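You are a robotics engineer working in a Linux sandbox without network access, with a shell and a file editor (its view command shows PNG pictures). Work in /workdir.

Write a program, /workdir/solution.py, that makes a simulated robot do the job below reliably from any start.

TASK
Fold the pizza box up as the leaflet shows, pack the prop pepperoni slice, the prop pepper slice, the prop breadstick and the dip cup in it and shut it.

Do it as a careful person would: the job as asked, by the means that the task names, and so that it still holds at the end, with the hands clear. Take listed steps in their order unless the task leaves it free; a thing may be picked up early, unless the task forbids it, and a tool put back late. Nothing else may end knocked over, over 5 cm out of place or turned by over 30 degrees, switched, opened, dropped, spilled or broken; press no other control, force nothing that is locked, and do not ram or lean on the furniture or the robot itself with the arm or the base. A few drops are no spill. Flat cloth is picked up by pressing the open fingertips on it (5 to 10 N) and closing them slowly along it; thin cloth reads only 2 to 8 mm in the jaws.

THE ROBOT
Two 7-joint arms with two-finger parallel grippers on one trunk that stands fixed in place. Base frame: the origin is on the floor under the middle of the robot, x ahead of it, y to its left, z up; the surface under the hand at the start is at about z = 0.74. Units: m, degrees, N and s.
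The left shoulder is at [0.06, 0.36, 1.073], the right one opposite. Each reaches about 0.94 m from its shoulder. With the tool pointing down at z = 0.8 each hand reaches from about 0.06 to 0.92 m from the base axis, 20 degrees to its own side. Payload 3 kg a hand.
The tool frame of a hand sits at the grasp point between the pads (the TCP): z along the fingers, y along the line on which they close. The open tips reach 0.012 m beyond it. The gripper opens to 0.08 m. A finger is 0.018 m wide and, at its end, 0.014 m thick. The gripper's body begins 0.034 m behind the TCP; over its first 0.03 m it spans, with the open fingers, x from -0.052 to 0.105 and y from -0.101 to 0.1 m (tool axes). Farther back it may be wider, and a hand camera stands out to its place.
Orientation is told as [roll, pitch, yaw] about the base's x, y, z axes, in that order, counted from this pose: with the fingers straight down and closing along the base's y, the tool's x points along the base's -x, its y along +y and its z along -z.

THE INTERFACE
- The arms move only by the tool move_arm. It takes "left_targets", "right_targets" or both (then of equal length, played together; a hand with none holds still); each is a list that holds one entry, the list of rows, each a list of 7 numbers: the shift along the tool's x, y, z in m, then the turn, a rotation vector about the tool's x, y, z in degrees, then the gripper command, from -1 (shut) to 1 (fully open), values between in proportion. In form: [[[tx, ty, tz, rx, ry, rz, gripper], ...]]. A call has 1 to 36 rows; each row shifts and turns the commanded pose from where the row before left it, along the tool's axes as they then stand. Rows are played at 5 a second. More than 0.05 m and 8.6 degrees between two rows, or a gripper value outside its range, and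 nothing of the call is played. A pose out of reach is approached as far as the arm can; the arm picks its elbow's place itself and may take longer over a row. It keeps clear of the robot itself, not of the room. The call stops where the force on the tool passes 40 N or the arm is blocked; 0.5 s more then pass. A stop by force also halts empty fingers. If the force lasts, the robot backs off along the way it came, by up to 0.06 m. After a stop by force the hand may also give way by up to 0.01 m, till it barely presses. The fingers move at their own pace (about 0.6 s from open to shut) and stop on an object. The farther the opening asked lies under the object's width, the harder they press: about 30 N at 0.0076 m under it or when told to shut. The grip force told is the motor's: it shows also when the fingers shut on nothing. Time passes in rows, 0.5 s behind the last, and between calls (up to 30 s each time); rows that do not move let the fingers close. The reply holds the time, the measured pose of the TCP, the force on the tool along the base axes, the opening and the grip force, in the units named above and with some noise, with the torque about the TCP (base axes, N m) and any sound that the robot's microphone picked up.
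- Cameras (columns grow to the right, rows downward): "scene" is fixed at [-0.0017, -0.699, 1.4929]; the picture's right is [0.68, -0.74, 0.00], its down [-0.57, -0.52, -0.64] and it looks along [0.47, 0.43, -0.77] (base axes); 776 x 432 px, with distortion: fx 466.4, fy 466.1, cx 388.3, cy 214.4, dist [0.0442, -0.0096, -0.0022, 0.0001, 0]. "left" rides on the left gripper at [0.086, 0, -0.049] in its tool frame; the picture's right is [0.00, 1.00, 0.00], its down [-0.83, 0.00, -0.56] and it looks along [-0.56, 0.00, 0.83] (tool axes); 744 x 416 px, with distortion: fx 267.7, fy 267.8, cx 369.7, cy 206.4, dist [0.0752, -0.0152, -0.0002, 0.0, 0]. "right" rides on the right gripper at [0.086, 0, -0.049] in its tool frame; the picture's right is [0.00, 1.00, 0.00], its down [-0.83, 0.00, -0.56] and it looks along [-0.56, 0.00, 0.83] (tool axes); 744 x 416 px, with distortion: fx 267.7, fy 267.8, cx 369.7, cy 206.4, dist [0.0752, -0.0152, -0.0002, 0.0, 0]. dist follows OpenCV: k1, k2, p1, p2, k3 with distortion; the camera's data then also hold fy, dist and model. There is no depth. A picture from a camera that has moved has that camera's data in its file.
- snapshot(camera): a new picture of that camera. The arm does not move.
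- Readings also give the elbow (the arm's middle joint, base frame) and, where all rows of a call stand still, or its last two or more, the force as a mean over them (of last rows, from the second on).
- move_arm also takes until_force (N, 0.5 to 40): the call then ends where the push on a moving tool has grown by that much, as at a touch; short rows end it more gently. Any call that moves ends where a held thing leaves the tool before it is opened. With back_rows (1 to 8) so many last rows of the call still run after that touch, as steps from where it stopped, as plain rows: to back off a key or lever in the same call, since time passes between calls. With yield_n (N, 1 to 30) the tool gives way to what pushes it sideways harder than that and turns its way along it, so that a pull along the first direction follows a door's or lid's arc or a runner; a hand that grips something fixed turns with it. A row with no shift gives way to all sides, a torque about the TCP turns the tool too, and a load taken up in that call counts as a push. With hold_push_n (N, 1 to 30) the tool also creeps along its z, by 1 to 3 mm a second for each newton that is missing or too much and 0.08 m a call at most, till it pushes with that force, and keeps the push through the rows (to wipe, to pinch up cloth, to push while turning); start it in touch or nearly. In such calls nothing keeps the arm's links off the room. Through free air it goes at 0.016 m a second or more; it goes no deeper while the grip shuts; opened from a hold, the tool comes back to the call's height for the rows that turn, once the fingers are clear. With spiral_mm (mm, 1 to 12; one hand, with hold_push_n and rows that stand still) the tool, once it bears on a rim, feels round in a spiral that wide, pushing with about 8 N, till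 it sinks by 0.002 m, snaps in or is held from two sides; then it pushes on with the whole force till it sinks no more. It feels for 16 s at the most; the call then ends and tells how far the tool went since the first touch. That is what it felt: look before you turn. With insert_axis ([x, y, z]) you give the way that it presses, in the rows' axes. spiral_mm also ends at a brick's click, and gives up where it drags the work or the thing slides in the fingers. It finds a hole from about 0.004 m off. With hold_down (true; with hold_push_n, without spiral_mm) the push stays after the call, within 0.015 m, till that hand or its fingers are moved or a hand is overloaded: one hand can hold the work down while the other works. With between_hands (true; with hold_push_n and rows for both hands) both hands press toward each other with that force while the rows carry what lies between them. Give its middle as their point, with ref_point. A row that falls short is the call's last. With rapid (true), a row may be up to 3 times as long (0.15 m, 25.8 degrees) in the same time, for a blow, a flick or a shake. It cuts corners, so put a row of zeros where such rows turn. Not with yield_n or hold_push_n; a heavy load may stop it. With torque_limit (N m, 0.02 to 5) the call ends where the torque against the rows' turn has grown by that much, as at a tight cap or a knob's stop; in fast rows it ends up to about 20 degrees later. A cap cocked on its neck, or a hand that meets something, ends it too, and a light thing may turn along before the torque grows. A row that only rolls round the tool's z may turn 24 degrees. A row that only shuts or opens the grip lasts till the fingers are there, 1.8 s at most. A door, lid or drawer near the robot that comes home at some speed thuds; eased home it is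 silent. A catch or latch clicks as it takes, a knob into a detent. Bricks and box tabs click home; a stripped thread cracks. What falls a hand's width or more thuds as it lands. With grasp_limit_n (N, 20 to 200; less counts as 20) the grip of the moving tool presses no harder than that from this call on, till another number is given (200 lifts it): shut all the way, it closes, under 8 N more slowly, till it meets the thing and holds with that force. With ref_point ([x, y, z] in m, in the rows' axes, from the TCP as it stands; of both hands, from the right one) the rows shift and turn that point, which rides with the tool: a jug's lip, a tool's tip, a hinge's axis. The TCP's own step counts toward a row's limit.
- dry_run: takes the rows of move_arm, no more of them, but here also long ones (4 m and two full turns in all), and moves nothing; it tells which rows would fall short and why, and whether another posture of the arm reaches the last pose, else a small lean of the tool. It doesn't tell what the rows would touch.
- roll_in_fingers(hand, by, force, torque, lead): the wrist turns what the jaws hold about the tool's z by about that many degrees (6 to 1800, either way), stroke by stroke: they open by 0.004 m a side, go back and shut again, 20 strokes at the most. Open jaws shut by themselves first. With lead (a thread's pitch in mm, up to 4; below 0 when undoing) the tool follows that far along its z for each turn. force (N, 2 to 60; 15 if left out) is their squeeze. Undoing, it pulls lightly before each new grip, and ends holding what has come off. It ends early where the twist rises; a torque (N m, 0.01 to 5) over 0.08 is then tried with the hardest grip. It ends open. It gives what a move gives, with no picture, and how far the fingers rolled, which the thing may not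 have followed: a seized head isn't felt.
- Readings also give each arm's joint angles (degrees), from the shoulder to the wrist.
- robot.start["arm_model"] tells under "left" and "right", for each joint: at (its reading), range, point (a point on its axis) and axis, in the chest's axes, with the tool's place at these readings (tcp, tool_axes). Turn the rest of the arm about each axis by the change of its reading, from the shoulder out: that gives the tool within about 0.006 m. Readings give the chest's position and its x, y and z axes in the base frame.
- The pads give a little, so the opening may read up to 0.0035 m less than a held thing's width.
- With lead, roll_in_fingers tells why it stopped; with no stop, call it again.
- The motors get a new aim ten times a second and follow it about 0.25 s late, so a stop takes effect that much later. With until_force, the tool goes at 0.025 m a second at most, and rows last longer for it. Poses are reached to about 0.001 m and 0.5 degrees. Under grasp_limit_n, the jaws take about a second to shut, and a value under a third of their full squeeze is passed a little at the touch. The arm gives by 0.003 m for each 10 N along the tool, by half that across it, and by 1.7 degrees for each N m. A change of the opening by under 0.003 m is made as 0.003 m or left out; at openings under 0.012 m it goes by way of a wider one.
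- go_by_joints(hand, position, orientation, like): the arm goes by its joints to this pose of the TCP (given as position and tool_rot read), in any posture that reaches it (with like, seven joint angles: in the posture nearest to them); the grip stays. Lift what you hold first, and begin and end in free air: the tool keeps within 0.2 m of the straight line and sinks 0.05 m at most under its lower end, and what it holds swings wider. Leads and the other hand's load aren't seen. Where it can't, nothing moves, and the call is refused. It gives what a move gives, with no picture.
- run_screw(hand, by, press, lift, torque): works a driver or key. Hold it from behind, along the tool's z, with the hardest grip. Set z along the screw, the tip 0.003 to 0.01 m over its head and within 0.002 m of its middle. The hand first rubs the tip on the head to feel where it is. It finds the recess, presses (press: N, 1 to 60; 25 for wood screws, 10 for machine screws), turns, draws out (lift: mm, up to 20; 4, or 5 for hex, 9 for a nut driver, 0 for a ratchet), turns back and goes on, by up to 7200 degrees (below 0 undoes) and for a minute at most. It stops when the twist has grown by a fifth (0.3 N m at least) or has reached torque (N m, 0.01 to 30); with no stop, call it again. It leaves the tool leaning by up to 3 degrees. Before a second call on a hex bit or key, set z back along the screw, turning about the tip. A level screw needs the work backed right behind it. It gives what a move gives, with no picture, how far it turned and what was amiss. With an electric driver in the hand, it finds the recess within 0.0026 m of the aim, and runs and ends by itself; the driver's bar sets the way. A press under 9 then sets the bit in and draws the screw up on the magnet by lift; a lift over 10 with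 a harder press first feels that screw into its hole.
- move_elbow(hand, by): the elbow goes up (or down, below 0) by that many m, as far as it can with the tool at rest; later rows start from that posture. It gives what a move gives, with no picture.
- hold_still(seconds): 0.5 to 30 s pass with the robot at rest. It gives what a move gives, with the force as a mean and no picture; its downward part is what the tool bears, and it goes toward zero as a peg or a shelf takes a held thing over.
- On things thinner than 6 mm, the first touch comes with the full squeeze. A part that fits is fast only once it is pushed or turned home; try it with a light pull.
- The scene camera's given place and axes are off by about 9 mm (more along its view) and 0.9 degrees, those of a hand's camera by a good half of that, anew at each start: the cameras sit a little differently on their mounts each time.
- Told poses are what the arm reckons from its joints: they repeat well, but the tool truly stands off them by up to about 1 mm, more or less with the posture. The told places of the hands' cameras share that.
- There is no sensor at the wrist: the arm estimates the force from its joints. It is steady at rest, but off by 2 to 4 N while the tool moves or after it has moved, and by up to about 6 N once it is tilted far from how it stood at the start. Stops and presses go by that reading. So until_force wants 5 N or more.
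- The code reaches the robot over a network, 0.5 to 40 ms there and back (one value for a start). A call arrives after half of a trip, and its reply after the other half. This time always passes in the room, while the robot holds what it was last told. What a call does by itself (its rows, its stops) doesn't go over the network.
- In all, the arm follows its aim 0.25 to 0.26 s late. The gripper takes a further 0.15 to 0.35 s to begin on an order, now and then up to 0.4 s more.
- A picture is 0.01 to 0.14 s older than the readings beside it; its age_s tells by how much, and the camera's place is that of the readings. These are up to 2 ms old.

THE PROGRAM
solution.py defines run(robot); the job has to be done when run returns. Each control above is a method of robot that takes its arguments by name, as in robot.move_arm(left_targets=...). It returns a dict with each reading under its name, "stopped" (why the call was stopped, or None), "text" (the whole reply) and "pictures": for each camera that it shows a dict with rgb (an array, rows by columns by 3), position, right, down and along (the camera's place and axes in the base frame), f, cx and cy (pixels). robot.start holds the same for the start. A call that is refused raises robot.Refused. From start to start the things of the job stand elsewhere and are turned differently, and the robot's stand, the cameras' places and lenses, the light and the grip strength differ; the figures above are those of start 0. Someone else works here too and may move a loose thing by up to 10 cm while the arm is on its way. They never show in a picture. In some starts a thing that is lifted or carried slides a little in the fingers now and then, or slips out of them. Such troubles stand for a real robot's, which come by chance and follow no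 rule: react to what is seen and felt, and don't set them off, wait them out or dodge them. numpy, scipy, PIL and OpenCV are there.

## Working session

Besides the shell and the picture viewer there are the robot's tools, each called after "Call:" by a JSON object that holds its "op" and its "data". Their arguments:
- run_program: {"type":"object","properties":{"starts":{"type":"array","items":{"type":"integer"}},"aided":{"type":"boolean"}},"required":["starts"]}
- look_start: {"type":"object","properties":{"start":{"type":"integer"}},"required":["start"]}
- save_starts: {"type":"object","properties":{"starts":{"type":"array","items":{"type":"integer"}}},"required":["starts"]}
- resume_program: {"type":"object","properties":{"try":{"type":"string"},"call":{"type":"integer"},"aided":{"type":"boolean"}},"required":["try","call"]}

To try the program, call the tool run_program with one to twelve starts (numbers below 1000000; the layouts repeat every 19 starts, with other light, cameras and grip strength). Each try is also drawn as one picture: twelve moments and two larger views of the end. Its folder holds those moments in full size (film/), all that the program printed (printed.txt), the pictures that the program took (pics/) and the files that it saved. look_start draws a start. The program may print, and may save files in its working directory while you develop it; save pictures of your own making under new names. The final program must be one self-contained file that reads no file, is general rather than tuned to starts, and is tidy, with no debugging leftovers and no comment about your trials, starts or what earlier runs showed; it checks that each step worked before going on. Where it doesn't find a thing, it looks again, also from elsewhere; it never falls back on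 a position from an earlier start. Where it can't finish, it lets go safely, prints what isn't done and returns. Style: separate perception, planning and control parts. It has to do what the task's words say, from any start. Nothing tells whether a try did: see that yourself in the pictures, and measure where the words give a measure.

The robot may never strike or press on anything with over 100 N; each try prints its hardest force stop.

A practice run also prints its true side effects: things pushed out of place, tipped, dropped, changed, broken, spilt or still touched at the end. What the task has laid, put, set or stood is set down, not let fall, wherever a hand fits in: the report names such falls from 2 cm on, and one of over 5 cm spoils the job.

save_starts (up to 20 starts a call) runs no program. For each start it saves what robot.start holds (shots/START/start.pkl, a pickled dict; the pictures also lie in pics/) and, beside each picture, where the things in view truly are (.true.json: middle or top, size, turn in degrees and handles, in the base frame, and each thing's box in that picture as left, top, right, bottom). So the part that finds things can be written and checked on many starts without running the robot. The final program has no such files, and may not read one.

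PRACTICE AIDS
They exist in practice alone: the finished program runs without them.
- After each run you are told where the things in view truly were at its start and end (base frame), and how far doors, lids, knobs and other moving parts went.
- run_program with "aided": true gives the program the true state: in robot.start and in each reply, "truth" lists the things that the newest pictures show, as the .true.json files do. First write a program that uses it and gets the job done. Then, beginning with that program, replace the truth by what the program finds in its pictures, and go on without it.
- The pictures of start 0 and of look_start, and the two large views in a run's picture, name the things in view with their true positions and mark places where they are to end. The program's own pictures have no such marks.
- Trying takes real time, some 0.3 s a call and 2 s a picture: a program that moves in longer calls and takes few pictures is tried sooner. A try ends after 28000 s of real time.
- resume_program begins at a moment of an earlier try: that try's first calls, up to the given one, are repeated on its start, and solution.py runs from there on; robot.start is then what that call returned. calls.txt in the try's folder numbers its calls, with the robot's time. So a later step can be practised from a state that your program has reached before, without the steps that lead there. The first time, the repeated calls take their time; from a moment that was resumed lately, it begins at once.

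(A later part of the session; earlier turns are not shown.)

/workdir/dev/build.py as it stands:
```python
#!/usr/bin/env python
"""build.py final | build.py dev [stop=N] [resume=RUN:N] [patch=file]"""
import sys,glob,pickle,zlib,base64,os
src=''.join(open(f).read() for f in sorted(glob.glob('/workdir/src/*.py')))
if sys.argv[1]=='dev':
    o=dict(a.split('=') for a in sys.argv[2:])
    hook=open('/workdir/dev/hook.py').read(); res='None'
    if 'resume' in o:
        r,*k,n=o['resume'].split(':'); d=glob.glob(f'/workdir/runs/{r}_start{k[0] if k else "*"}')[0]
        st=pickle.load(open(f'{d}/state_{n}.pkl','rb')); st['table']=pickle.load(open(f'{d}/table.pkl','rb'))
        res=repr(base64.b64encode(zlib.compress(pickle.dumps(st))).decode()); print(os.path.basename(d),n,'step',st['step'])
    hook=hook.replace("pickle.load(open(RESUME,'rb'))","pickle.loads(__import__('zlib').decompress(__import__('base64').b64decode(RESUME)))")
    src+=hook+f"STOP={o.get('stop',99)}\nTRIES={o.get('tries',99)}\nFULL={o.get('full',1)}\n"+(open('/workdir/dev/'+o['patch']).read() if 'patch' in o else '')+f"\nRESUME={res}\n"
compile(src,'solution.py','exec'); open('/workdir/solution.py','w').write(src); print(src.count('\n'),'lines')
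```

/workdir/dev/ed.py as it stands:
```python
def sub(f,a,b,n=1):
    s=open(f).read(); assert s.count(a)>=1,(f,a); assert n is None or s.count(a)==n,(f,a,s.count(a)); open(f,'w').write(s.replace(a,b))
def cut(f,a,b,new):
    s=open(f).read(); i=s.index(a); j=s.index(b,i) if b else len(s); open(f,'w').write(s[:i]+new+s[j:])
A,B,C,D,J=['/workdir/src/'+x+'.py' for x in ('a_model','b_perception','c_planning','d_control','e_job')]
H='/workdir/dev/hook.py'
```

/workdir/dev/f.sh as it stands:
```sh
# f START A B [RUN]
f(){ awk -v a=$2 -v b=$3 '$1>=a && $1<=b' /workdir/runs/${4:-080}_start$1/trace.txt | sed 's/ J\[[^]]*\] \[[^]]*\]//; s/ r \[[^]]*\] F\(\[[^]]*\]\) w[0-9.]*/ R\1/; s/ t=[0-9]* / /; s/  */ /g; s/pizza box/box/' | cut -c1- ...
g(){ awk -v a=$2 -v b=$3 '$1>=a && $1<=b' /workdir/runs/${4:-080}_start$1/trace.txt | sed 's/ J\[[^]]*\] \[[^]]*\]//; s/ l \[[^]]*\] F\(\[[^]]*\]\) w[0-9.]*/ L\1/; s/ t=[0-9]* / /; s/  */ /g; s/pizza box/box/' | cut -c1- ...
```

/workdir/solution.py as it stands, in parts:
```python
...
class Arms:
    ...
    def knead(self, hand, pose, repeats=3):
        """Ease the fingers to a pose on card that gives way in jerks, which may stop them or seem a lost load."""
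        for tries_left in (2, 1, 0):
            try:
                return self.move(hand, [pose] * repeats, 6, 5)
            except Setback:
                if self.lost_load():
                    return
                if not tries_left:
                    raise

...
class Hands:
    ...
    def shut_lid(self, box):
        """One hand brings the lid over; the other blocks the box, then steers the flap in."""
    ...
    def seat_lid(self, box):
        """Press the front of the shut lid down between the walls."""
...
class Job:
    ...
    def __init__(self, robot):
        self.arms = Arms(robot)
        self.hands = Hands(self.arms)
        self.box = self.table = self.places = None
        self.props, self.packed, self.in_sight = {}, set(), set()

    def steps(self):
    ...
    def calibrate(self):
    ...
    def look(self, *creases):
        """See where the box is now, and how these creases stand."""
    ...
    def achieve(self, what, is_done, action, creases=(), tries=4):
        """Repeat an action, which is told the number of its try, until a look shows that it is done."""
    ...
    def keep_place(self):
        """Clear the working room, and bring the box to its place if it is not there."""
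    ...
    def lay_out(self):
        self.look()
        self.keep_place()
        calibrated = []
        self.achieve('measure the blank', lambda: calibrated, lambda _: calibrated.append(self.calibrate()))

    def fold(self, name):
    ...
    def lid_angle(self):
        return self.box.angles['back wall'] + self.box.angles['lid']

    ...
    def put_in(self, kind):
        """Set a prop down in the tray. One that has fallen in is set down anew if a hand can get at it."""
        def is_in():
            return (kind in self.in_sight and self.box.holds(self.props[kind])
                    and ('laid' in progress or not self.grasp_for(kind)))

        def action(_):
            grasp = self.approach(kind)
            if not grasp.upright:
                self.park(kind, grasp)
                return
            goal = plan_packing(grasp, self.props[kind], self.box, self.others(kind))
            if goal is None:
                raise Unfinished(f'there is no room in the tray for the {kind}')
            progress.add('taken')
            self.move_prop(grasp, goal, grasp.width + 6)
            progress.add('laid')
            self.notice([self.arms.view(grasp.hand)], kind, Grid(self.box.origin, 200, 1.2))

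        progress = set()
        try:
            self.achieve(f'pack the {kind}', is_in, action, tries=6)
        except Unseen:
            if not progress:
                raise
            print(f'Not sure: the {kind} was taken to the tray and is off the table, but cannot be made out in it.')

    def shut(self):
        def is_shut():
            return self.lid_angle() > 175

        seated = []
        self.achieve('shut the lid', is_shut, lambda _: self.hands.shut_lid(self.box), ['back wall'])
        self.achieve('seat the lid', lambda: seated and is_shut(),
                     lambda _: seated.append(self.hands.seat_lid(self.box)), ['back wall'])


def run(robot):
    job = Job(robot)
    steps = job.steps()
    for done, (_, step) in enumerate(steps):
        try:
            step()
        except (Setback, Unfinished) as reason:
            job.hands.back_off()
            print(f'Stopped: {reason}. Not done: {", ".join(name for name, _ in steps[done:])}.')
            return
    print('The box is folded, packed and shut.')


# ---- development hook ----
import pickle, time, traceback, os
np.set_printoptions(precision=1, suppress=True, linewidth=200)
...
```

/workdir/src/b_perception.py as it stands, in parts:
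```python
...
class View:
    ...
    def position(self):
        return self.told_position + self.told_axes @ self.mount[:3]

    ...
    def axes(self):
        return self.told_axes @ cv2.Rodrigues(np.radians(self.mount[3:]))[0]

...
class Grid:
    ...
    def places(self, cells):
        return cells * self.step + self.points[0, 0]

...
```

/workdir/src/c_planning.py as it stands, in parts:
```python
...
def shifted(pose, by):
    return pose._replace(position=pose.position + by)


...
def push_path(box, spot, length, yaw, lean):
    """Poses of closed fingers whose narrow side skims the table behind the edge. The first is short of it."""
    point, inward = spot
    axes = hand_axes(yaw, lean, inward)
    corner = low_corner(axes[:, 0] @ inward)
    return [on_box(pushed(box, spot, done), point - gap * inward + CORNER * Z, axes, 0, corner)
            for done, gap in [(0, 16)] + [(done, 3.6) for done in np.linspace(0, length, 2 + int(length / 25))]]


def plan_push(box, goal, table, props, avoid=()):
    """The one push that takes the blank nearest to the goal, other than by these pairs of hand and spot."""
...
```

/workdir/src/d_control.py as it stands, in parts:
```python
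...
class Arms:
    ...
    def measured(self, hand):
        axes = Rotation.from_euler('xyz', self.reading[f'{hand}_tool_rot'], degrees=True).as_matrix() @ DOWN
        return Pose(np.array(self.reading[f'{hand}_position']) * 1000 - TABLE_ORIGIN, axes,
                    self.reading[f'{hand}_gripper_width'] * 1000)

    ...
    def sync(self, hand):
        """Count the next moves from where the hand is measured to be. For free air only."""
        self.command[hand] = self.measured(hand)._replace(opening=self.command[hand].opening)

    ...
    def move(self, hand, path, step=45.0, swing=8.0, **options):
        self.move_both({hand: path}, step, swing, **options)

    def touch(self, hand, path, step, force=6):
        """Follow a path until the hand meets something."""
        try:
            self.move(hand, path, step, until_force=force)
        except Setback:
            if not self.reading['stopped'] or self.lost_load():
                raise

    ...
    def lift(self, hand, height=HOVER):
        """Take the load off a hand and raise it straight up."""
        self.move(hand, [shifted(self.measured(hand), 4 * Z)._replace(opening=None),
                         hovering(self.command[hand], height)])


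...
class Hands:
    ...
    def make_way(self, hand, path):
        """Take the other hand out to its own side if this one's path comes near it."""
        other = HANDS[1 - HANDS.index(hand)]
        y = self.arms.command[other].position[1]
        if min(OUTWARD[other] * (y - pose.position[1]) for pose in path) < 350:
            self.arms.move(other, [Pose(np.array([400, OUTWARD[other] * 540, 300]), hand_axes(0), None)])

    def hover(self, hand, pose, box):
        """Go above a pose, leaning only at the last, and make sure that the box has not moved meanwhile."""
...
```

```bash
cd /workdir; cat > dev/p_t.py <<'E'
def PATCH(job,spy):
    def test():
        arms,H=job.arms,job.hands
        push=plan_push(job.box,job.places[0],job.table,job.props.values()); hand,start=push.hand,push.path[0]
        H.make_way(hand,push.path); H.hover(hand,start,job.box); arms.move(hand,[shifted(start,20*Z),shifted(start,8*Z)])
        rng=np.random.default_rng(0); print(hand,start.position,start.axes[:,2])
        for w,step in ((0,1),(14,1),(0,0.5)):
            n=0; lv=[]
            for k in range(25):
                s=shifted(start,np.array([*rng.uniform(-3,0,2),rng.uniform(-.5,.5)]))._replace(opening=w)
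                arms.move(hand,[shifted(s,6*Z)]*(5 if k==0 else 1)); arms.sync(hand)
                arms.touch(hand,[shifted(s,3*Z),shifted(s,-2.5*Z)],step)
                n+='passed its limit' in arms.reading['text']; lv.append(arms.measured(hand).position[2]-start.position[2])
            print(w,step,'spikes',n,'level',np.round(np.percentile(lv,[0,50,100]),2).tolist())
        arms.lift(hand)
    job.lay_out=test
E
python dev/build.py dev stop=1 full=0 resume=092:54:179 patch=p_t.py
```

```text
092_start54 179 step 1
2087 lines
```

Call:
{"op": "resume_program", "data": {"try": "092_start54", "call": 179}}

```text
start 54: the program ran to its end; ended at 408 s after 156 calls; force stops 12, the hardest at 40 N; side effects: none; picture: runs/097_start54/film.png
truly, at the start (base frame, m): pizza box middle [0.546, -0.208, 0.741], turned 133.0 degrees; prop pepperoni slice middle [0.568, 0.071, 0.751], turned -172.0 degrees; pizza box inside top [0.545, -0.209, 0.743], turned 133.0 degrees; prop pepper slice middle [0.686, 0.042, 0.751], turned -131.0 degrees; prop breadstick middle [0.728, 0.142, 0.751], turned -50.0 degrees; dip cup middle [0.404, -0.006, 0.753], turned 176.0 degrees; pizza box left side middle [0.626, -0.293, 0.741], turned to 0.0 degrees (shut 90.0, open 0.0); pizza box back wall middle [0.456, -0.291, 0.741], turned to -0.0 degrees (shut 90.0, open 0.0); pizza box left back ear middle [0.537, -0.376, 0.741], turned to 0.0 degrees (shut 90.0, open 0.0); pizza box front wall middle [0.635, -0.124, 0.741], turned to -0.0 degrees (shut 90.0, open 0.0); pizza box left front ear middle [0.715, -0.21, 0.741], turned to -0.0 degrees (shut 90.0, open 0.0); pizza box right side middle [0.466, -0.122, 0.741], turned to 0.0 degrees (shut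 90.0, open 0.0); pizza box wall top middle [0.657, -0.105, 0.741], turned to -0.0 degrees (shut 90.0, open 0.0); pizza box right back ear middle [0.377, -0.205, 0.741], turned to 0.0 degrees (shut 90.0, open 0.0); pizza box inner wall middle [0.677, -0.085, 0.741], turned to 0.0 degrees (shut 90.0, open 0.0); pizza box right front ear middle [0.556, -0.038, 0.741], turned to -0.0 degrees (shut 90.0, open 0.0)
truly, at the end (base frame, m): pizza box middle [0.505, -0.086, 0.742], turned 163.0 degrees; prop pepperoni slice middle [0.313, 0.121, 0.751], turned -172.0 degrees; pizza box inside top [0.504, -0.088, 0.743], turned 163.0 degrees; prop pepper slice middle [0.799, 0.25, 0.751], turned -176.0 degrees; prop breadstick middle [0.728, 0.142, 0.751], turned -50.0 degrees; dip cup middle [0.286, -0.008, 0.753], turned -93.0 degrees; pizza box right lid wing middle [0.332, -0.288, 0.742], turned to 0.0 degrees (shut 90.0, open 0.0); pizza box right back ear middle [0.358, -0.169, 0.742], turned to 0.2 degrees (shut 90.0, open 0.0); pizza box lid middle [0.436, -0.316, 0.742], turned to 0.0 degrees (shut 90.0, open 0.0); pizza box back wall middle [0.469, -0.204, 0.741], turned to -0.0 degrees (shut 90.0, open 0.0); pizza box lid flap middle [0.403, -0.423, 0.742], turned to -0.1 degrees (shut 90.0, open 0.0); pizza box right side middle [0.393, -0.053, 0.741], turned to -0.0 degrees (shut 90.0, open 0.0); pizza box left lid wing middle [0.537, -0.35, 0.742], turned to 0.0 degrees (shut 90.0, open 0.0); pizza box left back ear middle [0.582, -0.237, 0.742], turned to 0.0 degrees (shut 90.0, open 0.0); pizza box left side middle [0.617, -0.12, 0.742], turned to 0.0 degrees (shut 90.0, open 0.0); pizza box right front ear middle [0.428, 0.065, 0.742], turned to 0.0 degrees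 (shut 90.0, open 0.0)
truly, parts that move: pizza box left side turns from 90 (shut) to 0 (open) degrees: 0 at the start, 0 to 0 on the way, 0 at the end; pizza box back wall turns from 90 (shut) to 0 (open) degrees: -0 at the start, -0 to -0 on the way, -0 at the end; pizza box left back ear turns from 90 (shut) to 0 (open) degrees: 0 at the start, 0 to 0 on the way, 0 at the end; pizza box front wall turns from 90 (shut) to 0 (open) degrees: -0 at the start, -0 to -0 on the way, -0 at the end; pizza box left front ear turns from 90 (shut) to 0 (open) degrees: -0 at the start, -0 to -0 on the way, 0 at the end; pizza box right side turns from 90 (shut) to 0 (open) degrees: 0 at the start, 0 to 0 on the way, -0 at the end; pizza box wall top turns from 90 (shut) to 0 (open) degrees: -0 at the start, -0 to -0 on the way, 0 at the end; pizza box right back ear turns from 90 (shut) to 0 (open) degrees: 0 at the start, 0 to 0.2 on the way, 0.2 at the end
right [ 301.1 -258.4   13.3] [-0.4  0.1 -0.9]
0 1 spikes 5 level [1.46, 1.56, 1.86]
14 1 spikes 0 level [1.36, 1.56, 1.86]
0 0.5 spikes 7 level [1.26, 1.56, 1.76]
clicks 0 cpu 1 real 240s
```

```bash
cd /workdir; python dev/build.py dev resume=092:51:770
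```

```text
092_start51 770 step 8
2071 lines
```

Call:
{"op": "resume_program", "data": {"try": "092_start51", "call": 770, "aided": true}}

```text
start 51: the program ran to its end; ended at 887 s after 62 calls; force stops 0; side effects: none; picture: runs/098_start51/film.png
truly, at the start (base frame, m): pizza box middle [0.43, -0.162, 0.741], turned -171.0 degrees; prop pepperoni slice middle [0.478, 0.301, 0.751], turned 151.0 degrees; pizza box inside top [0.431, -0.164, 0.743], turned -171.0 degrees; prop pepper slice middle [0.555, 0.113, 0.751], turned 15.0 degrees; prop breadstick middle [0.75, 0.205, 0.751], turned 164.0 degrees; dip cup middle [0.747, 0.051, 0.753], turned -28.0 degrees; leaflet middle [0.806, -0.277, 0.873], turned -98.0 degrees; pizza box left back ear middle [0.566, -0.263, 0.741], turned to 0.0 degrees (shut 90.0, open 0.0); pizza box left side middle [0.546, -0.143, 0.741], turned to 0.0 degrees (shut 90.0, open 0.0); pizza box left lid wing middle [0.576, -0.384, 0.741], turned to 0.0 degrees (shut 90.0, open 0.0); pizza box back wall middle [0.45, -0.283, 0.741], turned to -0.0 degrees (shut 90.0, open 0.0); pizza box lid middle [0.47, -0.398, 0.741], turned to 0.0 degrees (shut 90.0, open 0.0); pizza box left front ear middle [0.526, -0.022, 0.741], turned to -0.0 degrees (shut 90.0, open 0.0); pizza box front wall middle [0.41, -0.041, 0.741], turned to -0.0 degrees (shut 90.0, open 0.0); pizza box right back ear middle [0.335, -0.301, 0.741], turned to 0.0 degrees (shut 90.0, open 0.0); pizza box right side middle [0.315, -0.181, 0.741], turned to 0.0 degrees (shut 90.0, open 0.0)
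truly, at the end (base frame, m): pizza box wall top middle [0.438, 0.183, 0.793], turned to 85.2 degrees (shut 90.0, open 0.0); pizza box right front ear middle [0.376, 0.183, 0.767], turned to 89.6 degrees (shut 90.0, open 0.0); pizza box front wall middle [0.438, 0.187, 0.767], turned to 89.5 degrees (shut 90.0, open 0.0); pizza box inner wall middle [0.438, 0.18, 0.768], turned to 94.0 degrees (shut 90.0, open 0.0); pizza box lid flap middle [0.438, 0.176, 0.765], turned to 87.5 degrees (shut 90.0, open 0.0); pizza box lid middle [0.439, 0.084, 0.789], turned to 92.6 degrees (shut 90.0, open 0.0); pizza box right lid wing middle [0.354, 0.087, 0.769], turned to 94.7 degrees (shut 90.0, open 0.0); pizza box right side middle [0.347, 0.089, 0.767], turned to 89.5 degrees (shut 90.0, open 0.0); pizza box left side middle [0.531, 0.091, 0.767], turned to 89.5 degrees (shut 90.0, open 0.0); pizza box right back ear middle [0.376, -0.004, 0.767], turned to 89.6 degrees (shut 90.0, open 0.0); pizza box back wall middle [0.44, -0.007, 0.767], turned to 89.5 degrees (shut 90.0, open 0.0)
truly, parts that move: pizza box left back ear turns from 90 (shut) to 0 (open) degrees: 0 at the start, -27.9 to 148.6 on the way, 89.6 at the end; pizza box left side turns from 90 (shut) to 0 (open) degrees: 0 at the start, 0 to 146.8 on the way, 89.5 at the end; pizza box left lid wing turns from 90 (shut) to 0 (open) degrees: 0 at the start, 0 to 159.4 on the way, 94.9 at the end; pizza box back wall turns from 90 (shut) to 0 (open) degrees: -0 at the start, -0.9 to 90.5 on the way, 89.5 at the end; pizza box lid turns from 90 (shut) to 0 (open) degrees: 0 at the start, -1.5 to 92.6 on the way, 92.6 at the end; pizza box left front ear turns from 90 (shut) to 0 (open) degrees: -0 at the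 start, -27.9 to 148.4 on the way, 89.6 at the end; pizza box front wall turns from 90 (shut) to 0 (open) degrees: -0 at the start, -0.1 to 91.2 on the way, 89.5 at the end; pizza box right back ear turns from 90 (shut) to 0 (open) degrees: 0 at the start, -17 to 151.1 on the way, 89.6 at the end
ALL DONE
clicks 2 cpu 8 real 114s
```

```bash
cd /workdir; . dev/f.sh; f 51 798 850 098 | cut -c1-150; cut -c1-200 runs/098_start51/looks.txt
```

```text
798 shut_lid:1561 l [433.3 334.6 101.8] F[ 1.2 0.6 -1. ] w59.4 R[ 0.1 -1.4 8. ] Lid=92 Fl=88 
800 shut_lid:1561 l [433.2 334.6 101.9] F[ 1.3 0.6 -0.9] w59.4 R[ 0.7 -1.4 15.6] 
802 shut_lid:1562 l [433.2 334.6 101.9] F[ 1.4 0.5 -1. ] w59.4 R[ 0.7 -1.8 15.6] 
804 lift:1247 l [433.5 334.6 101.7] F[ 1.3 0.6 -1.3] w59.4 R[ 0.3 -0.9 -0.7] 
806 go:1277 l [434.4 334.7 138.1] F[ 0.7 0.2 -0.3] w59.4 R[-0.5 -2.6 -1. ] 
808 go:1277 l [433.4 335.3 138.4] F[-0.4 0.6 -0.5] w59.4 R[-0.8 -0.2 -0.7] 
810 go:1278 l [354.7 231.7 240.9] F[ 0.2 1.9 -0.2] w79.5 R[-0.6 0.2 0.2] 
812 swing:1224 l [354.7 231.8 240.9] F[ 0.4 1.3 -0.7] w79.5 R[0.1 1.3 0.6] 
816 hover:1307 l [437.1 157.6 142.3] F[ 0.1 2. -1. ] w59.4 R[ 0.2 -1. -0.6] 
819 seat_lid:1571 l [437.7 154.6 95. ] F[-0.5 0.8 -0.4] w59.4 R[ 0.2 -1.1 -0.5] 
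821 seat_lid:1572 l [437. 156.9 60.8] F[0.2 0.7 1.6] w59.6 R[ 0.5 -1.3 0. ] 
823 lift:1247 l [438.3 156.1 141.7] F[ 0. 0.2 -0.9] w59.4 R[ 0.8 -1. -0.5] 
825 go:1277 l [437.3 156.6 141.6] F[-0.4 0.9 -0.4] w59.4 R[ 0.9 -1.1 -0.5] 
827 go:1277 l [437.1 228.9 142.2] F[-1.6 0. 1. ] w59.4 R[-0.2 -0.2 0.2] 
829 go:1278 l [357.9 228.2 240.6] F[ 0.7 0.1 -0.7] w79.5 R[1.5 0.2 0.3] 
#815 t868  q0.74 [439.   89.1   0.3] err[ 0.2 -0.9 -0.1] Bk=89/90 Lid=92/92 Fl=75/88
#832 t887  q0.76 [439.1  88.9   0.3] err[ 0.2 -0.9 -0.2] Fl=75/88
```

```bash
cd /workdir; python - <<'E'
import sys; sys.path.insert(0,'/workdir/dev')
from ed import *
sub(C,'''    """Poses of closed fingers whose narrow side skims the table behind the edge. The first is short of it."""''',
'''    """Poses of fingers, slightly apart, whose narrow side skims the table behind the edge. The first is short of it."""''')
sub(C,"CORNER * Z, axes, 0, corner)\n            for done, gap","CORNER * Z, axes, 13, corner)\n            for done, gap")
sub(D,'''        for tries_left in (2, 1, 0):
            try:
                return self.move(hand, [pose] * repeats, 6, 5)
            except Setback:
''','''        for tries_left in (2, 1, 0):
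            try:
                self.move(hand, [pose] * repeats, 6, 5)
                return
            except Setback:
''')
sub(J,'''        def is_shut():
            return self.lid_angle() > 175

        seated = []
        self.achieve('shut the lid', is_shut, lambda _: self.hands.shut_lid(self.box), ['back wall'])
        self.achieve('seat the lid', lambda: seated and is_shut(),
                     lambda _: seated.append(self.hands.seat_lid(self.box)), ['back wall'])
''','''        def is_shut():
            return self.lid_angle() > 175

        def seat(attempt):
            self.hands.seat_lid(self.box)
            presses.append(attempt)

        presses = []
        self.achieve('shut the lid', is_shut, lambda _: self.hands.shut_lid(self.box), ['back wall'])
        self.achieve('seat the lid', lambda: presses and is_shut(), seat, ['back wall'])
''')
sub(J,'''        self.look()
        self.keep_place()
        calibrated = []
        self.achieve('measure the blank', lambda: calibrated, lambda _: calibrated.append(self.calibrate()))
''','''        def measure(attempt):
            self.calibrate()
            measured.append(attempt)

        measured = []
        self.look()
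        self.keep_place()
        self.achieve('measure the blank', lambda: measured, measure)
''')
sub(J,'''            print(f'Not sure: the {kind} was taken to the tray and is off the table, but cannot be made out in it.')
''','''            self.doubts.append(f'the {kind} was taken to the tray and is off the table, but cannot be made out in it')
''')
sub(J,"self.props, self.packed, self.in_sight = {}, set(), set()\n","self.props, self.packed, self.in_sight, self.doubts = {}, set(), set(), []\n")
sub(J,'''            print(f'Stopped: {reason}. Not done: {", ".join(name for name, _ in steps[done:])}.')
            return
    print('The box is folded, packed and shut.')
''','''            print(f'Stopped: {reason}. Not done: {", ".join(name for name, _ in steps[done:])}.')
            break
    else:
        print('The box is folded, packed and shut.')
    for doubt in job.doubts:
        print(f'Not sure: {doubt}.')
''')
E
awk 'length>120{print FILENAME":"FNR": "length}' src/*.py; python dev/lint.py; grep -n "def push_path" -A8 src/c_planning.py; python dev/build.py final; cp solution.py dev/final_099.py
```

```text
unused def run
undefined set()
154:def push_path(box, spot, length, yaw, lean):
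155-    """Poses of fingers, slightly apart, whose narrow side skims the table behind the edge. The first is short of it."""
156-    point, inward = spot
157-    axes = hand_axes(yaw, lean, inward)
158-    corner = low_corner(axes[:, 0] @ inward)
159-    return [on_box(pushed(box, spot, done), point - gap * inward + CORNER * Z, axes, 13, corner)
160-            for done, gap in [(0, 16)] + [(done, 3.6) for done in np.linspace(0, length, 2 + int(length / 25))]]
161-
162-
1975 lines
```

Call:
{"op": "run_program", "data": {"starts": [100,101,102,103,104,105,106,107,108,109,110,111]}}

```text
start 100: the program ran to its end; ended at 978 s after 536 calls; force stops 0; side effects: none; picture: runs/099_start100/film.png
truly, at the start (base frame, m): pizza box middle [0.52, -0.373, 0.741], turned 148.0 degrees; prop pepperoni slice middle [0.62, 0.169, 0.751], turned 20.0 degrees; pizza box inside top [0.519, -0.375, 0.743], turned 148.0 degrees; prop pepper slice middle [0.586, -0.094, 0.751], turned -122.0 degrees; prop breadstick middle [0.442, 0.077, 0.751], turned 30.0 degrees; dip cup middle [0.687, 0.046, 0.753], turned 55.0 degrees; pizza box front wall middle [0.584, -0.269, 0.741], turned to -0.0 degrees (shut 90.0, open 0.0); pizza box left side middle [0.619, -0.435, 0.741], turned to 0.0 degrees (shut 90.0, open 0.0); pizza box left front ear middle [0.684, -0.33, 0.741], turned to -0.0 degrees (shut 90.0, open 0.0); pizza box wall top middle [0.599, -0.245, 0.741], turned to -0.0 degrees (shut 90.0, open 0.0); pizza box inner wall middle [0.614, -0.22, 0.741], turned to 0.0 degrees (shut 90.0, open 0.0); pizza box right side middle [0.42, -0.312, 0.741], turned to 0.0 degrees (shut 90.0, open 0.0); pizza box back wall middle [0.456, -0.477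, 0.741], turned to -0.0 degrees (shut 90.0, open 0.0); pizza box right front ear middle [0.484, -0.208, 0.741], turned to -0.0 degrees (shut 90.0, open 0.0); pizza box left back ear middle [0.555, -0.538, 0.741], turned to 0.0 degrees (shut 90.0, open 0.0); leaflet middle [0.858, -0.254, 0.873], turned -96.0 degrees
truly, at the end (base frame, m): pizza box middle [0.49, 0.095, 0.741], turned -178.0 degrees; pizza box wall top middle [0.487, 0.188, 0.793], turned to 86.6 degrees (shut 90.0, open 0.0); pizza box right front ear middle [0.425, 0.186, 0.767], turned to 89.6 degrees (shut 90.0, open 0.0); pizza box front wall middle [0.487, 0.191, 0.767], turned to 89.4 degrees (shut 90.0, open 0.0); pizza box inner wall middle [0.487, 0.184, 0.768], turned to 92.6 degrees (shut 90.0, open 0.0); pizza box lid flap middle [0.487, 0.18, 0.765], turned to 85.4 degrees (shut 90.0, open 0.0); pizza box lid middle [0.49, 0.088, 0.789], turned to 94.4 degrees (shut 90.0, open 0.0); pizza box right side middle [0.399, 0.092, 0.767], turned to 89.6 degrees (shut 90.0, open 0.0); pizza box right lid wing middle [0.405, 0.088, 0.769], turned to 94.8 degrees (shut 90.0, open 0.0); pizza box left side middle [0.582, 0.098, 0.767], turned to 89.6 degrees (shut 90.0, open 0.0); pizza box right back ear middle [0.43, -0.001, 0.767], turned to 89.5 degrees (shut 90.0, open 0.0); pizza box back wall middle [0.493, -0.003, 0.767], turned to 87.7 degrees (shut 90.0, open 0.0)
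truly, parts that move: pizza box front wall turns from 90 (shut) to 0 (open) degrees: -0 at the start, -0 to 91.1 on the way, 89.4 at the end; pizza box left side turns from 90 (shut) to 0 (open) degrees: 0 at the start, -0.1 to 146.8 on the way, 89.6 at the end; pizza box left front ear turns from 90 (shut) to 0 (open) degrees: -0 at the start, -27.9 to 149.2 on the way, 89.6 at the end; pizza box wall top turns from 90 (shut) to 0 (open) degrees: -0 at the start, -0 to 98.3 on the way, 86.6 at the end; pizza box inner wall turns from 90 (shut) to 0 (open) degrees: 0 at the start, 0 to 103.5 on the way, 92.6 at the end; pizza box right side turns from 90 (shut) to 0 (open) degrees: 0 at the start, 0 to 142.9 on the way, 89.6 at the end; pizza box back wall turns from 90 (shut) to 0 (open) degrees: -0 at the start, -0.9 to 90.5 on the way, 87.7 at the end; pizza box right front ear turns from 90 (shut) to 0 (open) degrees: -0 at the start, -18.8 to 148.9 on the way, 89.6 at the end
clear the props away: the prop is not where it was seen
The box is folded, packed and shut.

start 101: the program ran to its end; ended at 944 s after 509 calls; force stops 0; side effects: none; picture: runs/099_start101/film.png
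truly, at the start (base frame, m): pizza box middle [0.645, -0.218, 0.741], turned 179.0 degrees; prop pepperoni slice middle [0.489, 0.01, 0.751], turned -38.0 degrees; pizza box inside top [0.645, -0.22, 0.743], turned 179.0 degrees; prop pepper slice middle [0.884, 0.08, 0.751], turned -9.0 degrees; prop breadstick middle [0.602, 0.091, 0.751], turned 55.0 degrees; dip cup middle [0.72, 0.073, 0.753], turned -36.0 degrees; pizza box back wall middle [0.643, -0.34, 0.741], turned to -0.0 degrees (shut 90.0, open 0.0); pizza box right back ear middle [0.526, -0.338, 0.741], turned to 0.0 degrees (shut 90.0, open 0.0); pizza box lid middle [0.641, -0.457, 0.741], turned to 0.0 degrees (shut 90.0, open 0.0); pizza box right lid wing middle [0.534, -0.459, 0.741], turned to 0.0 degrees (shut 90.0, open 0.0); pizza box right side middle [0.528, -0.216, 0.741], turned to 0.0 degrees (shut 90.0, open 0.0); pizza box left back ear middle [0.76, -0.342, 0.741], turned to 0.0 degrees (shut 90.0, open 0.0); pizza box left lid wing middle [0.748, -0.463, 0.741], turned to 0.0 degrees (shut 90.0, open 0.0); pizza box left side middle [0.762, -0.22, 0.741], turned to 0.0 degrees (shut 90.0, open 0.0); pizza box lid flap middle [0.639, -0.57, 0.741], turned to 0.0 degrees (shut 90.0, open 0.0); leaflet middle [0.912, -0.292, 0.873], turned -99.0 degrees
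truly, at the end (base frame, m): pizza box middle [0.487, 0.095, 0.741], turned -178.0 degrees; pizza box wall top middle [0.483, 0.189, 0.793], turned to 84.2 degrees (shut 90.0, open 0.0); pizza box right front ear middle [0.421, 0.186, 0.767], turned to 89.6 degrees (shut 90.0, open 0.0); pizza box front wall middle [0.483, 0.192, 0.767], turned to 89.5 degrees (shut 90.0, open 0.0); pizza box inner wall middle [0.483, 0.185, 0.768], turned to 95.0 degrees (shut 90.0, open 0.0); pizza box lid flap middle [0.484, 0.18, 0.765], turned to 85.5 degrees (shut 90.0, open 0.0); pizza box lid middle [0.487, 0.088, 0.789], turned to 94.3 degrees (shut 90.0, open 0.0); pizza box right side middle [0.395, 0.092, 0.767], turned to 89.6 degrees (shut 90.0, open 0.0); pizza box right lid wing middle [0.401, 0.088, 0.769], turned to 94.2 degrees (shut 90.0, open 0.0); pizza box left lid wing middle [0.573, 0.094, 0.769], turned to 92.6 degrees (shut 90.0, open 0.0); pizza box left side middle [0.578, 0.099, 0.767], turned to 89.6 degrees (shut 90.0, open 0.0); pizza box right back ear middle [0.427, -0.001, 0.767], turned to 89.6 degrees (shut 90.0, open 0.0); pizza box back wall middle [0.491, -0.002, 0.767], turned to 87.8 degrees (shut 90.0, open 0.0)
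truly, parts that move: pizza box back wall turns from 90 (shut) to 0 (open) degrees: -0 at the start, -0.8 to 90.5 on the way, 87.8 at the end; pizza box right back ear turns from 90 (shut) to 0 (open) degrees: 0 at the start, -17.2 to 150.9 on the way, 89.6 at the end; pizza box lid turns from 90 (shut) to 0 (open) degrees: 0 at the start, -1.7 to 94.3 on the way, 94.3 at the end; pizza box right lid wing turns from 90 (shut) to 0 (open) degrees: 0 at the start, 0 to 158.3 on the way, 94.2 at the end; pizza box right side turns from 90 (shut) to 0 (open) degrees: 0 at the start, 0 to 142.3 on the way, 89.6 at the end; pizza box left back ear turns from 90 (shut) to 0 (open) degrees: 0 at the start, -27.9 to 150.4 on the way, 89.4 at the end; pizza box left lid wing turns from 90 (shut) to 0 (open) degrees: 0 at the start, 0 to 155.5 on the way, 92.6 at the end; pizza box left side turns from 90 (shut) to 0 (open) degrees: 0 at the start, -0.1 to 146.6 on the way, 89.6 at the end
pack the pepper slice: stopped in row 10 (left hand): the held thing left the tool; the commanded pose is now the measured one
The box is folded, packed and shut.

start 102: the program ran to its end; ended at 839 s after 447 calls; force stops 0; side effects: none; picture: runs/099_start102/film.png
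truly, at the start (base frame, m): pizza box middle [0.631, -0.15, 0.741], turned -178.0 degrees; prop pepperoni slice middle [0.604, 0.209, 0.751], turned -155.0 degrees; pizza box inside top [0.631, -0.151, 0.743], turned -178.0 degrees; prop pepper slice middle [0.715, 0.135, 0.751], turned -155.0 degrees; prop breadstick middle [0.464, 0.268, 0.751], turned 82.0 degrees; dip cup middle [0.711, 0.286, 0.753], turned -162.0 degrees; pizza box right side middle [0.514, -0.154, 0.741], turned to 0.0 degrees (shut 90.0, open 0.0); pizza box front wall middle [0.627, -0.028, 0.741], turned to -0.0 degrees (shut 90.0, open 0.0); pizza box back wall middle [0.635, -0.272, 0.741], turned to -0.0 degrees (shut 90.0, open 0.0); pizza box right front ear middle [0.51, -0.031, 0.741], turned to -0.0 degrees (shut 90.0, open 0.0); pizza box right back ear middle [0.518, -0.275, 0.741], turned to 0.0 degrees (shut 90.0, open 0.0); pizza box wall top middle [0.626, 0.001, 0.741], turned to -0.0 degrees (shut 90.0, open 0.0); pizza box left side middle [0.748, -0.146, 0.741], turned to 0.0 degrees (shut 90.0, open 0.0); pizza box inner wall middle [0.625, 0.03, 0.741], turned to 0.0 degrees (shut 90.0, open 0.0); pizza box left front ear middle [0.744, -0.023, 0.741], turned to -0.0 degrees (shut 90.0, open 0.0); pizza box left back ear middle [0.752, -0.268, 0.741], turned to 0.0 degrees (shut 90.0, open 0.0)
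truly, at the end (base frame, m): pizza box middle [0.489, 0.093, 0.741], turned -179.0 degrees; pizza box wall top middle [0.487, 0.187, 0.793], turned to 85.0 degrees (shut 90.0, open 0.0); pizza box right front ear middle [0.425, 0.185, 0.767], turned to 89.6 degrees (shut 90.0, open 0.0); pizza box front wall middle [0.487, 0.19, 0.767], turned to 89.5 degrees (shut 90.0, open 0.0); pizza box inner wall middle [0.487, 0.183, 0.768], turned to 94.2 degrees (shut 90.0, open 0.0); pizza box lid flap middle [0.487, 0.179, 0.765], turned to 87.9 degrees (shut 90.0, open 0.0); pizza box lid middle [0.49, 0.088, 0.789], turned to 92.3 degrees (shut 90.0, open 0.0); pizza box right lid wing middle [0.404, 0.089, 0.769], turned to 94.4 degrees (shut 90.0, open 0.0); pizza box right side middle [0.398, 0.091, 0.767], turned to 89.5 degrees (shut 90.0, open 0.0); pizza box left lid wing middle [0.575, 0.093, 0.769], turned to 94.2 degrees (shut 90.0, open 0.0); pizza box left side middle [0.581, 0.096, 0.767], turned to 89.5 degrees (shut 90.0, open 0.0); pizza box right back ear middle [0.429, -0.002, 0.767], turned to 89.6 degrees (shut 90.0, open 0.0); pizza box back wall middle [0.492, -0.003, 0.767], turned to 89.8 degrees (shut 90.0, open 0.0)
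truly, parts that move: pizza box right side turns from 90 (shut) to 0 (open) degrees: 0 at the start, 0 to 141.9 on the way, 89.5 at the end; pizza box front wall turns from 90 (shut) to 0 (open) degrees: -0 at the start, -0 to 91.1 on the way, 89.5 at the end; pizza box back wall turns from 90 (shut) to 0 (open) degrees: -0 at the start, -0.9 to 90.5 on the way, 89.8 at the end; pizza box right front ear turns from 90 (shut) to 0 (open) degrees: -0 at the start, -15.9 to 148.2 on the way, 89.6 at the end; pizza box right back ear turns from 90 (shut) to 0 (open) degrees: 0 at the start, -15.8 to 151.9 on the way, 89.6 at the end; pizza box wall top turns from 90 (shut) to 0 (open) degrees: -0 at the start, -0 to 98 on the way, 85 at the end; pizza box left side turns from 90 (shut) to 0 (open) degrees: 0 at the start, -0.1 to 146.1 on the way, 89.5 at the end; pizza box inner wall turns from 90 (shut) to 0 (open) degrees: 0 at the start, 0 to 108 on the way, 94.2 at the end
The box is folded, packed and shut.

start 103: the program ran to its end; ended at 975 s after 526 calls; force stops 0; side effects: none; picture: runs/099_start103/film.png
truly, at the start (base frame, m): pizza box middle [0.645, -0.125, 0.741], turned -146.0 degrees; prop pepperoni slice middle [0.64, 0.156, 0.751], turned -128.0 degrees; pizza box inside top [0.646, -0.127, 0.743], turned -146.0 degrees; prop pepper slice middle [0.849, 0.175, 0.751], turned -16.0 degrees; prop breadstick middle [0.827, 0.062, 0.751], turned -27.0 degrees; dip cup middle [0.76, 0.222, 0.753], turned -15.0 degrees; pizza box right side middle [0.548, -0.19, 0.741], turned to 0.0 degrees (shut 90.0, open 0.0); pizza box right back ear middle [0.616, -0.291, 0.741], turned to 0.0 degrees (shut 90.0, open 0.0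); pizza box right front ear middle [0.48, -0.088, 0.741], turned to -0.0 degrees (shut 90.0, open 0.0); pizza box back wall middle [0.713, -0.227, 0.741], turned to -0.0 degrees (shut 90.0, open 0.0); pizza box front wall middle [0.577, -0.023, 0.741], turned to -0.0 degrees (shut 90.0, open 0.0); pizza box right lid wing middle [0.691, -0.386, 0.741], turned to 0.0 degrees (shut 90.0, open 0.0); pizza box wall top middle [0.561, 0.001, 0.741], turned to 0.0 degrees (shut 90.0, open 0.0); pizza box lid middle [0.778, -0.324, 0.741], turned to 0.0 degrees (shut 90.0, open 0.0); pizza box inner wall middle [0.546, 0.024, 0.741], turned to 0.0 degrees (shut 90.0, open 0.0); pizza box left side middle [0.743, -0.06, 0.741], turned to 0.0 degrees (shut 90.0, open 0.0)
truly, at the end (base frame, m): pizza box wall top middle [0.484, 0.186, 0.793], turned to 81.9 degrees (shut 90.0, open 0.0); pizza box right front ear middle [0.422, 0.185, 0.767], turned to 89.6 degrees (shut 90.0, open 0.0); pizza box front wall middle [0.484, 0.19, 0.767], turned to 89.5 degrees (shut 90.0, open 0.0); pizza box inner wall middle [0.484, 0.182, 0.768], turned to 97.3 degrees (shut 90.0, open 0.0); pizza box lid flap middle [0.484, 0.179, 0.765], turned to 87.9 degrees (shut 90.0, open 0.0); pizza box lid middle [0.487, 0.088, 0.789], turned to 92.3 degrees (shut 90.0, open 0.0); pizza box right lid wing middle [0.401, 0.088, 0.769], turned to 94.3 degrees (shut 90.0, open 0.0); pizza box right side middle [0.395, 0.091, 0.767], turned to 89.8 degrees (shut 90.0, open 0.0); pizza box left side middle [0.578, 0.095, 0.767], turned to 89.5 degrees (shut 90.0, open 0.0); pizza box right back ear middle [0.426, -0.002, 0.767], turned to 89.6 degrees (shut 90.0, open 0.0); pizza box back wall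 middle [0.489, -0.004, 0.767], turned to 89.8 degrees (shut 90.0, open 0.0)
truly, parts that move: pizza box right side turns from 90 (shut) to 0 (open) degrees: 0 at the start, -0.1 to 143.9 on the way, 89.8 at the end; pizza box right back ear turns from 90 (shut) to 0 (open) degrees: 0 at the start, -21.5 to 148.5 on the way, 89.6 at the end; pizza box right front ear turns from 90 (shut) to 0 (open) degrees: -0 at the start, -21.5 to 149.1 on the way, 89.6 at the end; pizza box back wall turns from 90 (shut) to 0 (open) degrees: -0 at the start, -0.8 to 90.5 on the way, 89.8 at the end; pizza box front wall turns from 90 (shut) to 0 (open) degrees: -0 at the start, -0 to 91.2 on the way, 89.5 at the end; pizza box right lid wing turns from 90 (shut) to 0 (open) degrees: 0 at the start, 0 to 158.3 on the way, 94.3 at the end; pizza box wall top turns from 90 (shut) to 0 (open) degrees: 0 at the start, 0 to 97.9 on the way, 81.9 at the end; pizza box lid turns from 90 (shut) to 0 (open) degrees: 0 at the start, -1.6 to 92.3 on the way, 92.3 at the end
The box is folded, packed and shut.

start 104: the program ran to its end; ended at 954 s after 526 calls; force stops 0; side effects: none; picture: runs/099_start104/film.png
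truly, at the start (base frame, m): pizza box middle [0.561, -0.149, 0.741], turned -148.0 degrees; prop pepperoni slice middle [0.809, 0.056, 0.751], turned -153.0 degrees; pizza box inside top [0.562, -0.15, 0.743], turned -148.0 degrees; prop pepper slice middle [0.699, 0.054, 0.751], turned -107.0 degrees; prop breadstick middle [0.699, 0.206, 0.751], turned -41.0 degrees; dip cup middle [0.584, 0.103, 0.753], turned -127.0 degrees; pizza box right side middle [0.462, -0.211, 0.741], turned to 0.0 degrees (shut 90.0, open 0.0); pizza box right front ear middle [0.397, -0.107, 0.741], turned to -0.0 degrees (shut 90.0, open 0.0); pizza box right back ear middle [0.527, -0.314, 0.741], turned to 0.0 degrees (shut 90.0, open 0.0); pizza box front wall middle [0.496, -0.045, 0.741], turned to -0.0 degrees (shut 90.0, open 0.0); pizza box back wall middle [0.626, -0.253, 0.741], turned to -0.0 degrees (shut 90.0, open 0.0); pizza box wall top middle [0.481, -0.021, 0.741], turned to -0.0 degrees (shut 90.0, open 0.0); pizza box inner wall middle [0.466, 0.003, 0.741], turned to 0.0 degrees (shut 90.0, open 0.0); pizza box left side middle [0.66, -0.087, 0.741], turned to 0.0 degrees (shut 90.0, open 0.0); pizza box left front ear middle [0.595, 0.017, 0.741], turned to -0.0 degrees (shut 90.0, open 0.0); pizza box left back ear middle [0.725, -0.19, 0.741], turned to 0.0 degrees (shut 90.0, open 0.0)
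truly, at the end (base frame, m): pizza box wall top middle [0.486, 0.185, 0.793], turned to 81.5 degrees (shut 90.0, open 0.0); pizza box right front ear middle [0.424, 0.183, 0.767], turned to 89.6 degrees (shut 90.0, open 0.0); pizza box front wall middle [0.486, 0.189, 0.767], turned to 89.5 degrees (shut 90.0, open 0.0); pizza box inner wall middle [0.486, 0.182, 0.768], turned to 97.6 degrees (shut 90.0, open 0.0); pizza box lid flap middle [0.486, 0.178, 0.765], turned to 87.0 degrees (shut 90.0, open 0.0); pizza box lid middle [0.489, 0.086, 0.789], turned to 93.1 degrees (shut 90.0, open 0.0); pizza box right lid wing middle [0.404, 0.086, 0.769], turned to 94.6 degrees (shut 90.0, open 0.0); pizza box right side middle [0.397, 0.089, 0.767], turned to 89.7 degrees (shut 90.0, open 0.0); pizza box left side middle [0.581, 0.095, 0.767], turned to 89.5 degrees (shut 90.0, open 0.0); pizza box right back ear middle [0.429, -0.003, 0.767], turned to 89.5 degrees (shut 90.0, open 0.0); pizza box back wall middle [0.492, -0.005, 0.767], turned to 89.0 degrees (shut 90.0, open 0.0)
truly, parts that move: pizza box right side turns from 90 (shut) to 0 (open) degrees: 0 at the start, 0 to 142.7 on the way, 89.7 at the end; pizza box right front ear turns from 90 (shut) to 0 (open) degrees: -0 at the start, -18.4 to 150.1 on the way, 89.6 at the end; pizza box right back ear turns from 90 (shut) to 0 (open) degrees: 0 at the start, -18.3 to 148.2 on the way, 89.5 at the end; pizza box front wall turns from 90 (shut) to 0 (open) degrees: -0 at the start, -0 to 91.2 on the way, 89.5 at the end; pizza box back wall turns from 90 (shut) to 0 (open) degrees: -0 at the start, -0.9 to 90.5 on the way, 89 at the end; pizza box wall top turns from 90 (shut) to 0 (open) degrees: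 -0 at the start, -0 to 97.6 on the way, 81.5 at the end; pizza box inner wall turns from 90 (shut) to 0 (open) degrees: 0 at the start, 0 to 109.5 on the way, 97.6 at the end; pizza box left side turns from 90 (shut) to 0 (open) degrees: 0 at the start, 0 to 146.7 on the way, 89.5 at the end
clear the props away: stopped in row 2 (left hand): the held thing left the tool; the commanded pose is now the measured one
pack the pepperoni slice: the prop is not where it was seen
The box is folded, packed and shut.

start 105: the program ran to its end; ended at 874 s after 492 calls; force stops 1, the hardest at 40 N; side effects: none; picture: runs/099_start105/film.png
truly, at the start (base frame, m): pizza box middle [0.468, -0.335, 0.741], turned -178.0 degrees; prop pepperoni slice middle [0.595, 0.032, 0.751], turned 152.0 degrees; pizza box inside top [0.468, -0.336, 0.743], turned -178.0 degrees; prop pepper slice middle [0.461, 0.044, 0.751], turned -16.0 degrees; prop breadstick middle [0.653, 0.13, 0.751], turned -54.0 degrees; dip cup middle [0.717, 0.036, 0.753], turned -40.0 degrees; pizza box left side middle [0.585, -0.331, 0.741], turned to 0.0 degrees (shut 90.0, open 0.0); leaflet middle [0.808, -0.284, 0.873], turned -94.0 degrees; pizza box left front ear middle [0.58, -0.208, 0.741], turned to -0.0 degrees (shut 90.0, open 0.0); pizza box left back ear middle [0.589, -0.452, 0.741], turned to 0.0 degrees (shut 90.0, open 0.0); pizza box front wall middle [0.463, -0.212, 0.741], turned to -0.0 degrees (shut 90.0, open 0.0); pizza box back wall middle [0.472, -0.457, 0.741], turned to -0.0 degrees (shut 90.0, open 0.0); pizza box wall top middle [0.462, -0.184, 0.741], turned to -0.0 degrees (shut 90.0, open 0.0); pizza box inner wall middle [0.461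, -0.155, 0.741], turned to 0.0 degrees (shut 90.0, open 0.0); pizza box right side middle [0.351, -0.339, 0.741], turned to 0.0 degrees (shut 90.0, open 0.0); pizza box right front ear middle [0.347, -0.216, 0.741], turned to -0.0 degrees (shut 90.0, open 0.0)
truly, at the end (base frame, m): pizza box middle [0.449, 0.093, 0.741], turned -179.0 degrees; prop pepperoni slice middle [0.647, 0.262, 0.751], turned -178.0 degrees; pizza box inside top [0.449, 0.091, 0.743], turned -179.0 degrees; prop pepper slice middle [0.759, 0.252, 0.751], turned 0.0 degrees; prop breadstick middle [0.683, 0.149, 0.751], turned 162.0 degrees; dip cup middle [0.717, 0.036, 0.753], turned -40.0 degrees; pizza box lid flap middle [0.455, -0.146, 0.932], turned to 78.5 degrees (shut 90.0, open 0.0); pizza box wall top middle [0.446, 0.187, 0.793], turned to 84.8 degrees (shut 90.0, open 0.0); pizza box left front ear middle [0.509, 0.188, 0.768], turned to 89.6 degrees (shut 90.0, open 0.0); pizza box front wall middle [0.446, 0.19, 0.767], turned to 89.5 degrees (shut 90.0, open 0.0); pizza box inner wall middle [0.447, 0.183, 0.768], turned to 94.3 degrees (shut 90.0, open 0.0); pizza box right front ear middle [0.384, 0.185, 0.767], turned to 89.6 degrees (shut 90.0, open 0.0); pizza box left side middle [0.541, 0.095, 0.767], turned to 89.0 degrees (shut 90.0, open 0.0); pizza box left lid wing middle [0.539, -0.086, 0.86], turned to 94.8 degrees (shut 90.0, open 0.0); pizza box lid middle [0.454, -0.101, 0.845], turned to 10.8 degrees (shut 90.0, open 0.0); pizza box right lid wing middle [0.368, -0.09, 0.86], turned to 95.0 degrees (shut 90.0, open 0.0)
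truly, parts that move: pizza box left side turns from 90 (shut) to 0 (open) degrees: 0 at the start, 0 to 146.6 on the way, 89 at the end; pizza box left front ear turns from 90 (shut) to 0 (open) degrees: -0 at the start, -27.9 to 149.5 on the way, 89.6 at the end; pizza box left back ear turns from 90 (shut) to 0 (open) degrees: 0 at the start, -27.9 to 146.9 on the way, 87.2 at the end; pizza box front wall turns from 90 (shut) to 0 (open) degrees: -0 at the start, -0 to 91.2 on the way, 89.5 at the end; pizza box back wall turns from 90 (shut) to 0 (open) degrees: -0 at the start, -0.8 to 39.7 on the way, 39.7 at the end; pizza box wall top turns from 90 (shut) to 0 (open) degrees: -0 at the start, -0 to 98 on the way, 84.8 at the end; pizza box inner wall turns from 90 (shut) to 0 (open) degrees: 0 at the start, 0 to 108.2 on the way, 94.3 at the end; pizza box right side turns from 90 (shut) to 0 (open) degrees: 0 at the start, 0 to 141.9 on the way, 89.6 at the end
clear the props away: stopped in row 2 (left hand): the held thing left the tool; the commanded pose is now the measured one
fold the near wall: stopped in row 10 (left hand): the force on the tool passed its limit at 40 N (the readings are from after the stop); the commanded pose is now the measured one
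Stopped: the pepperoni slice is nowhere to be seen. Not done: pack the props, shut the box.

start 106: the program ran to its end; ended at 887 s after 473 calls; force stops 0; side effects: none; picture: runs/099_start106/film.png
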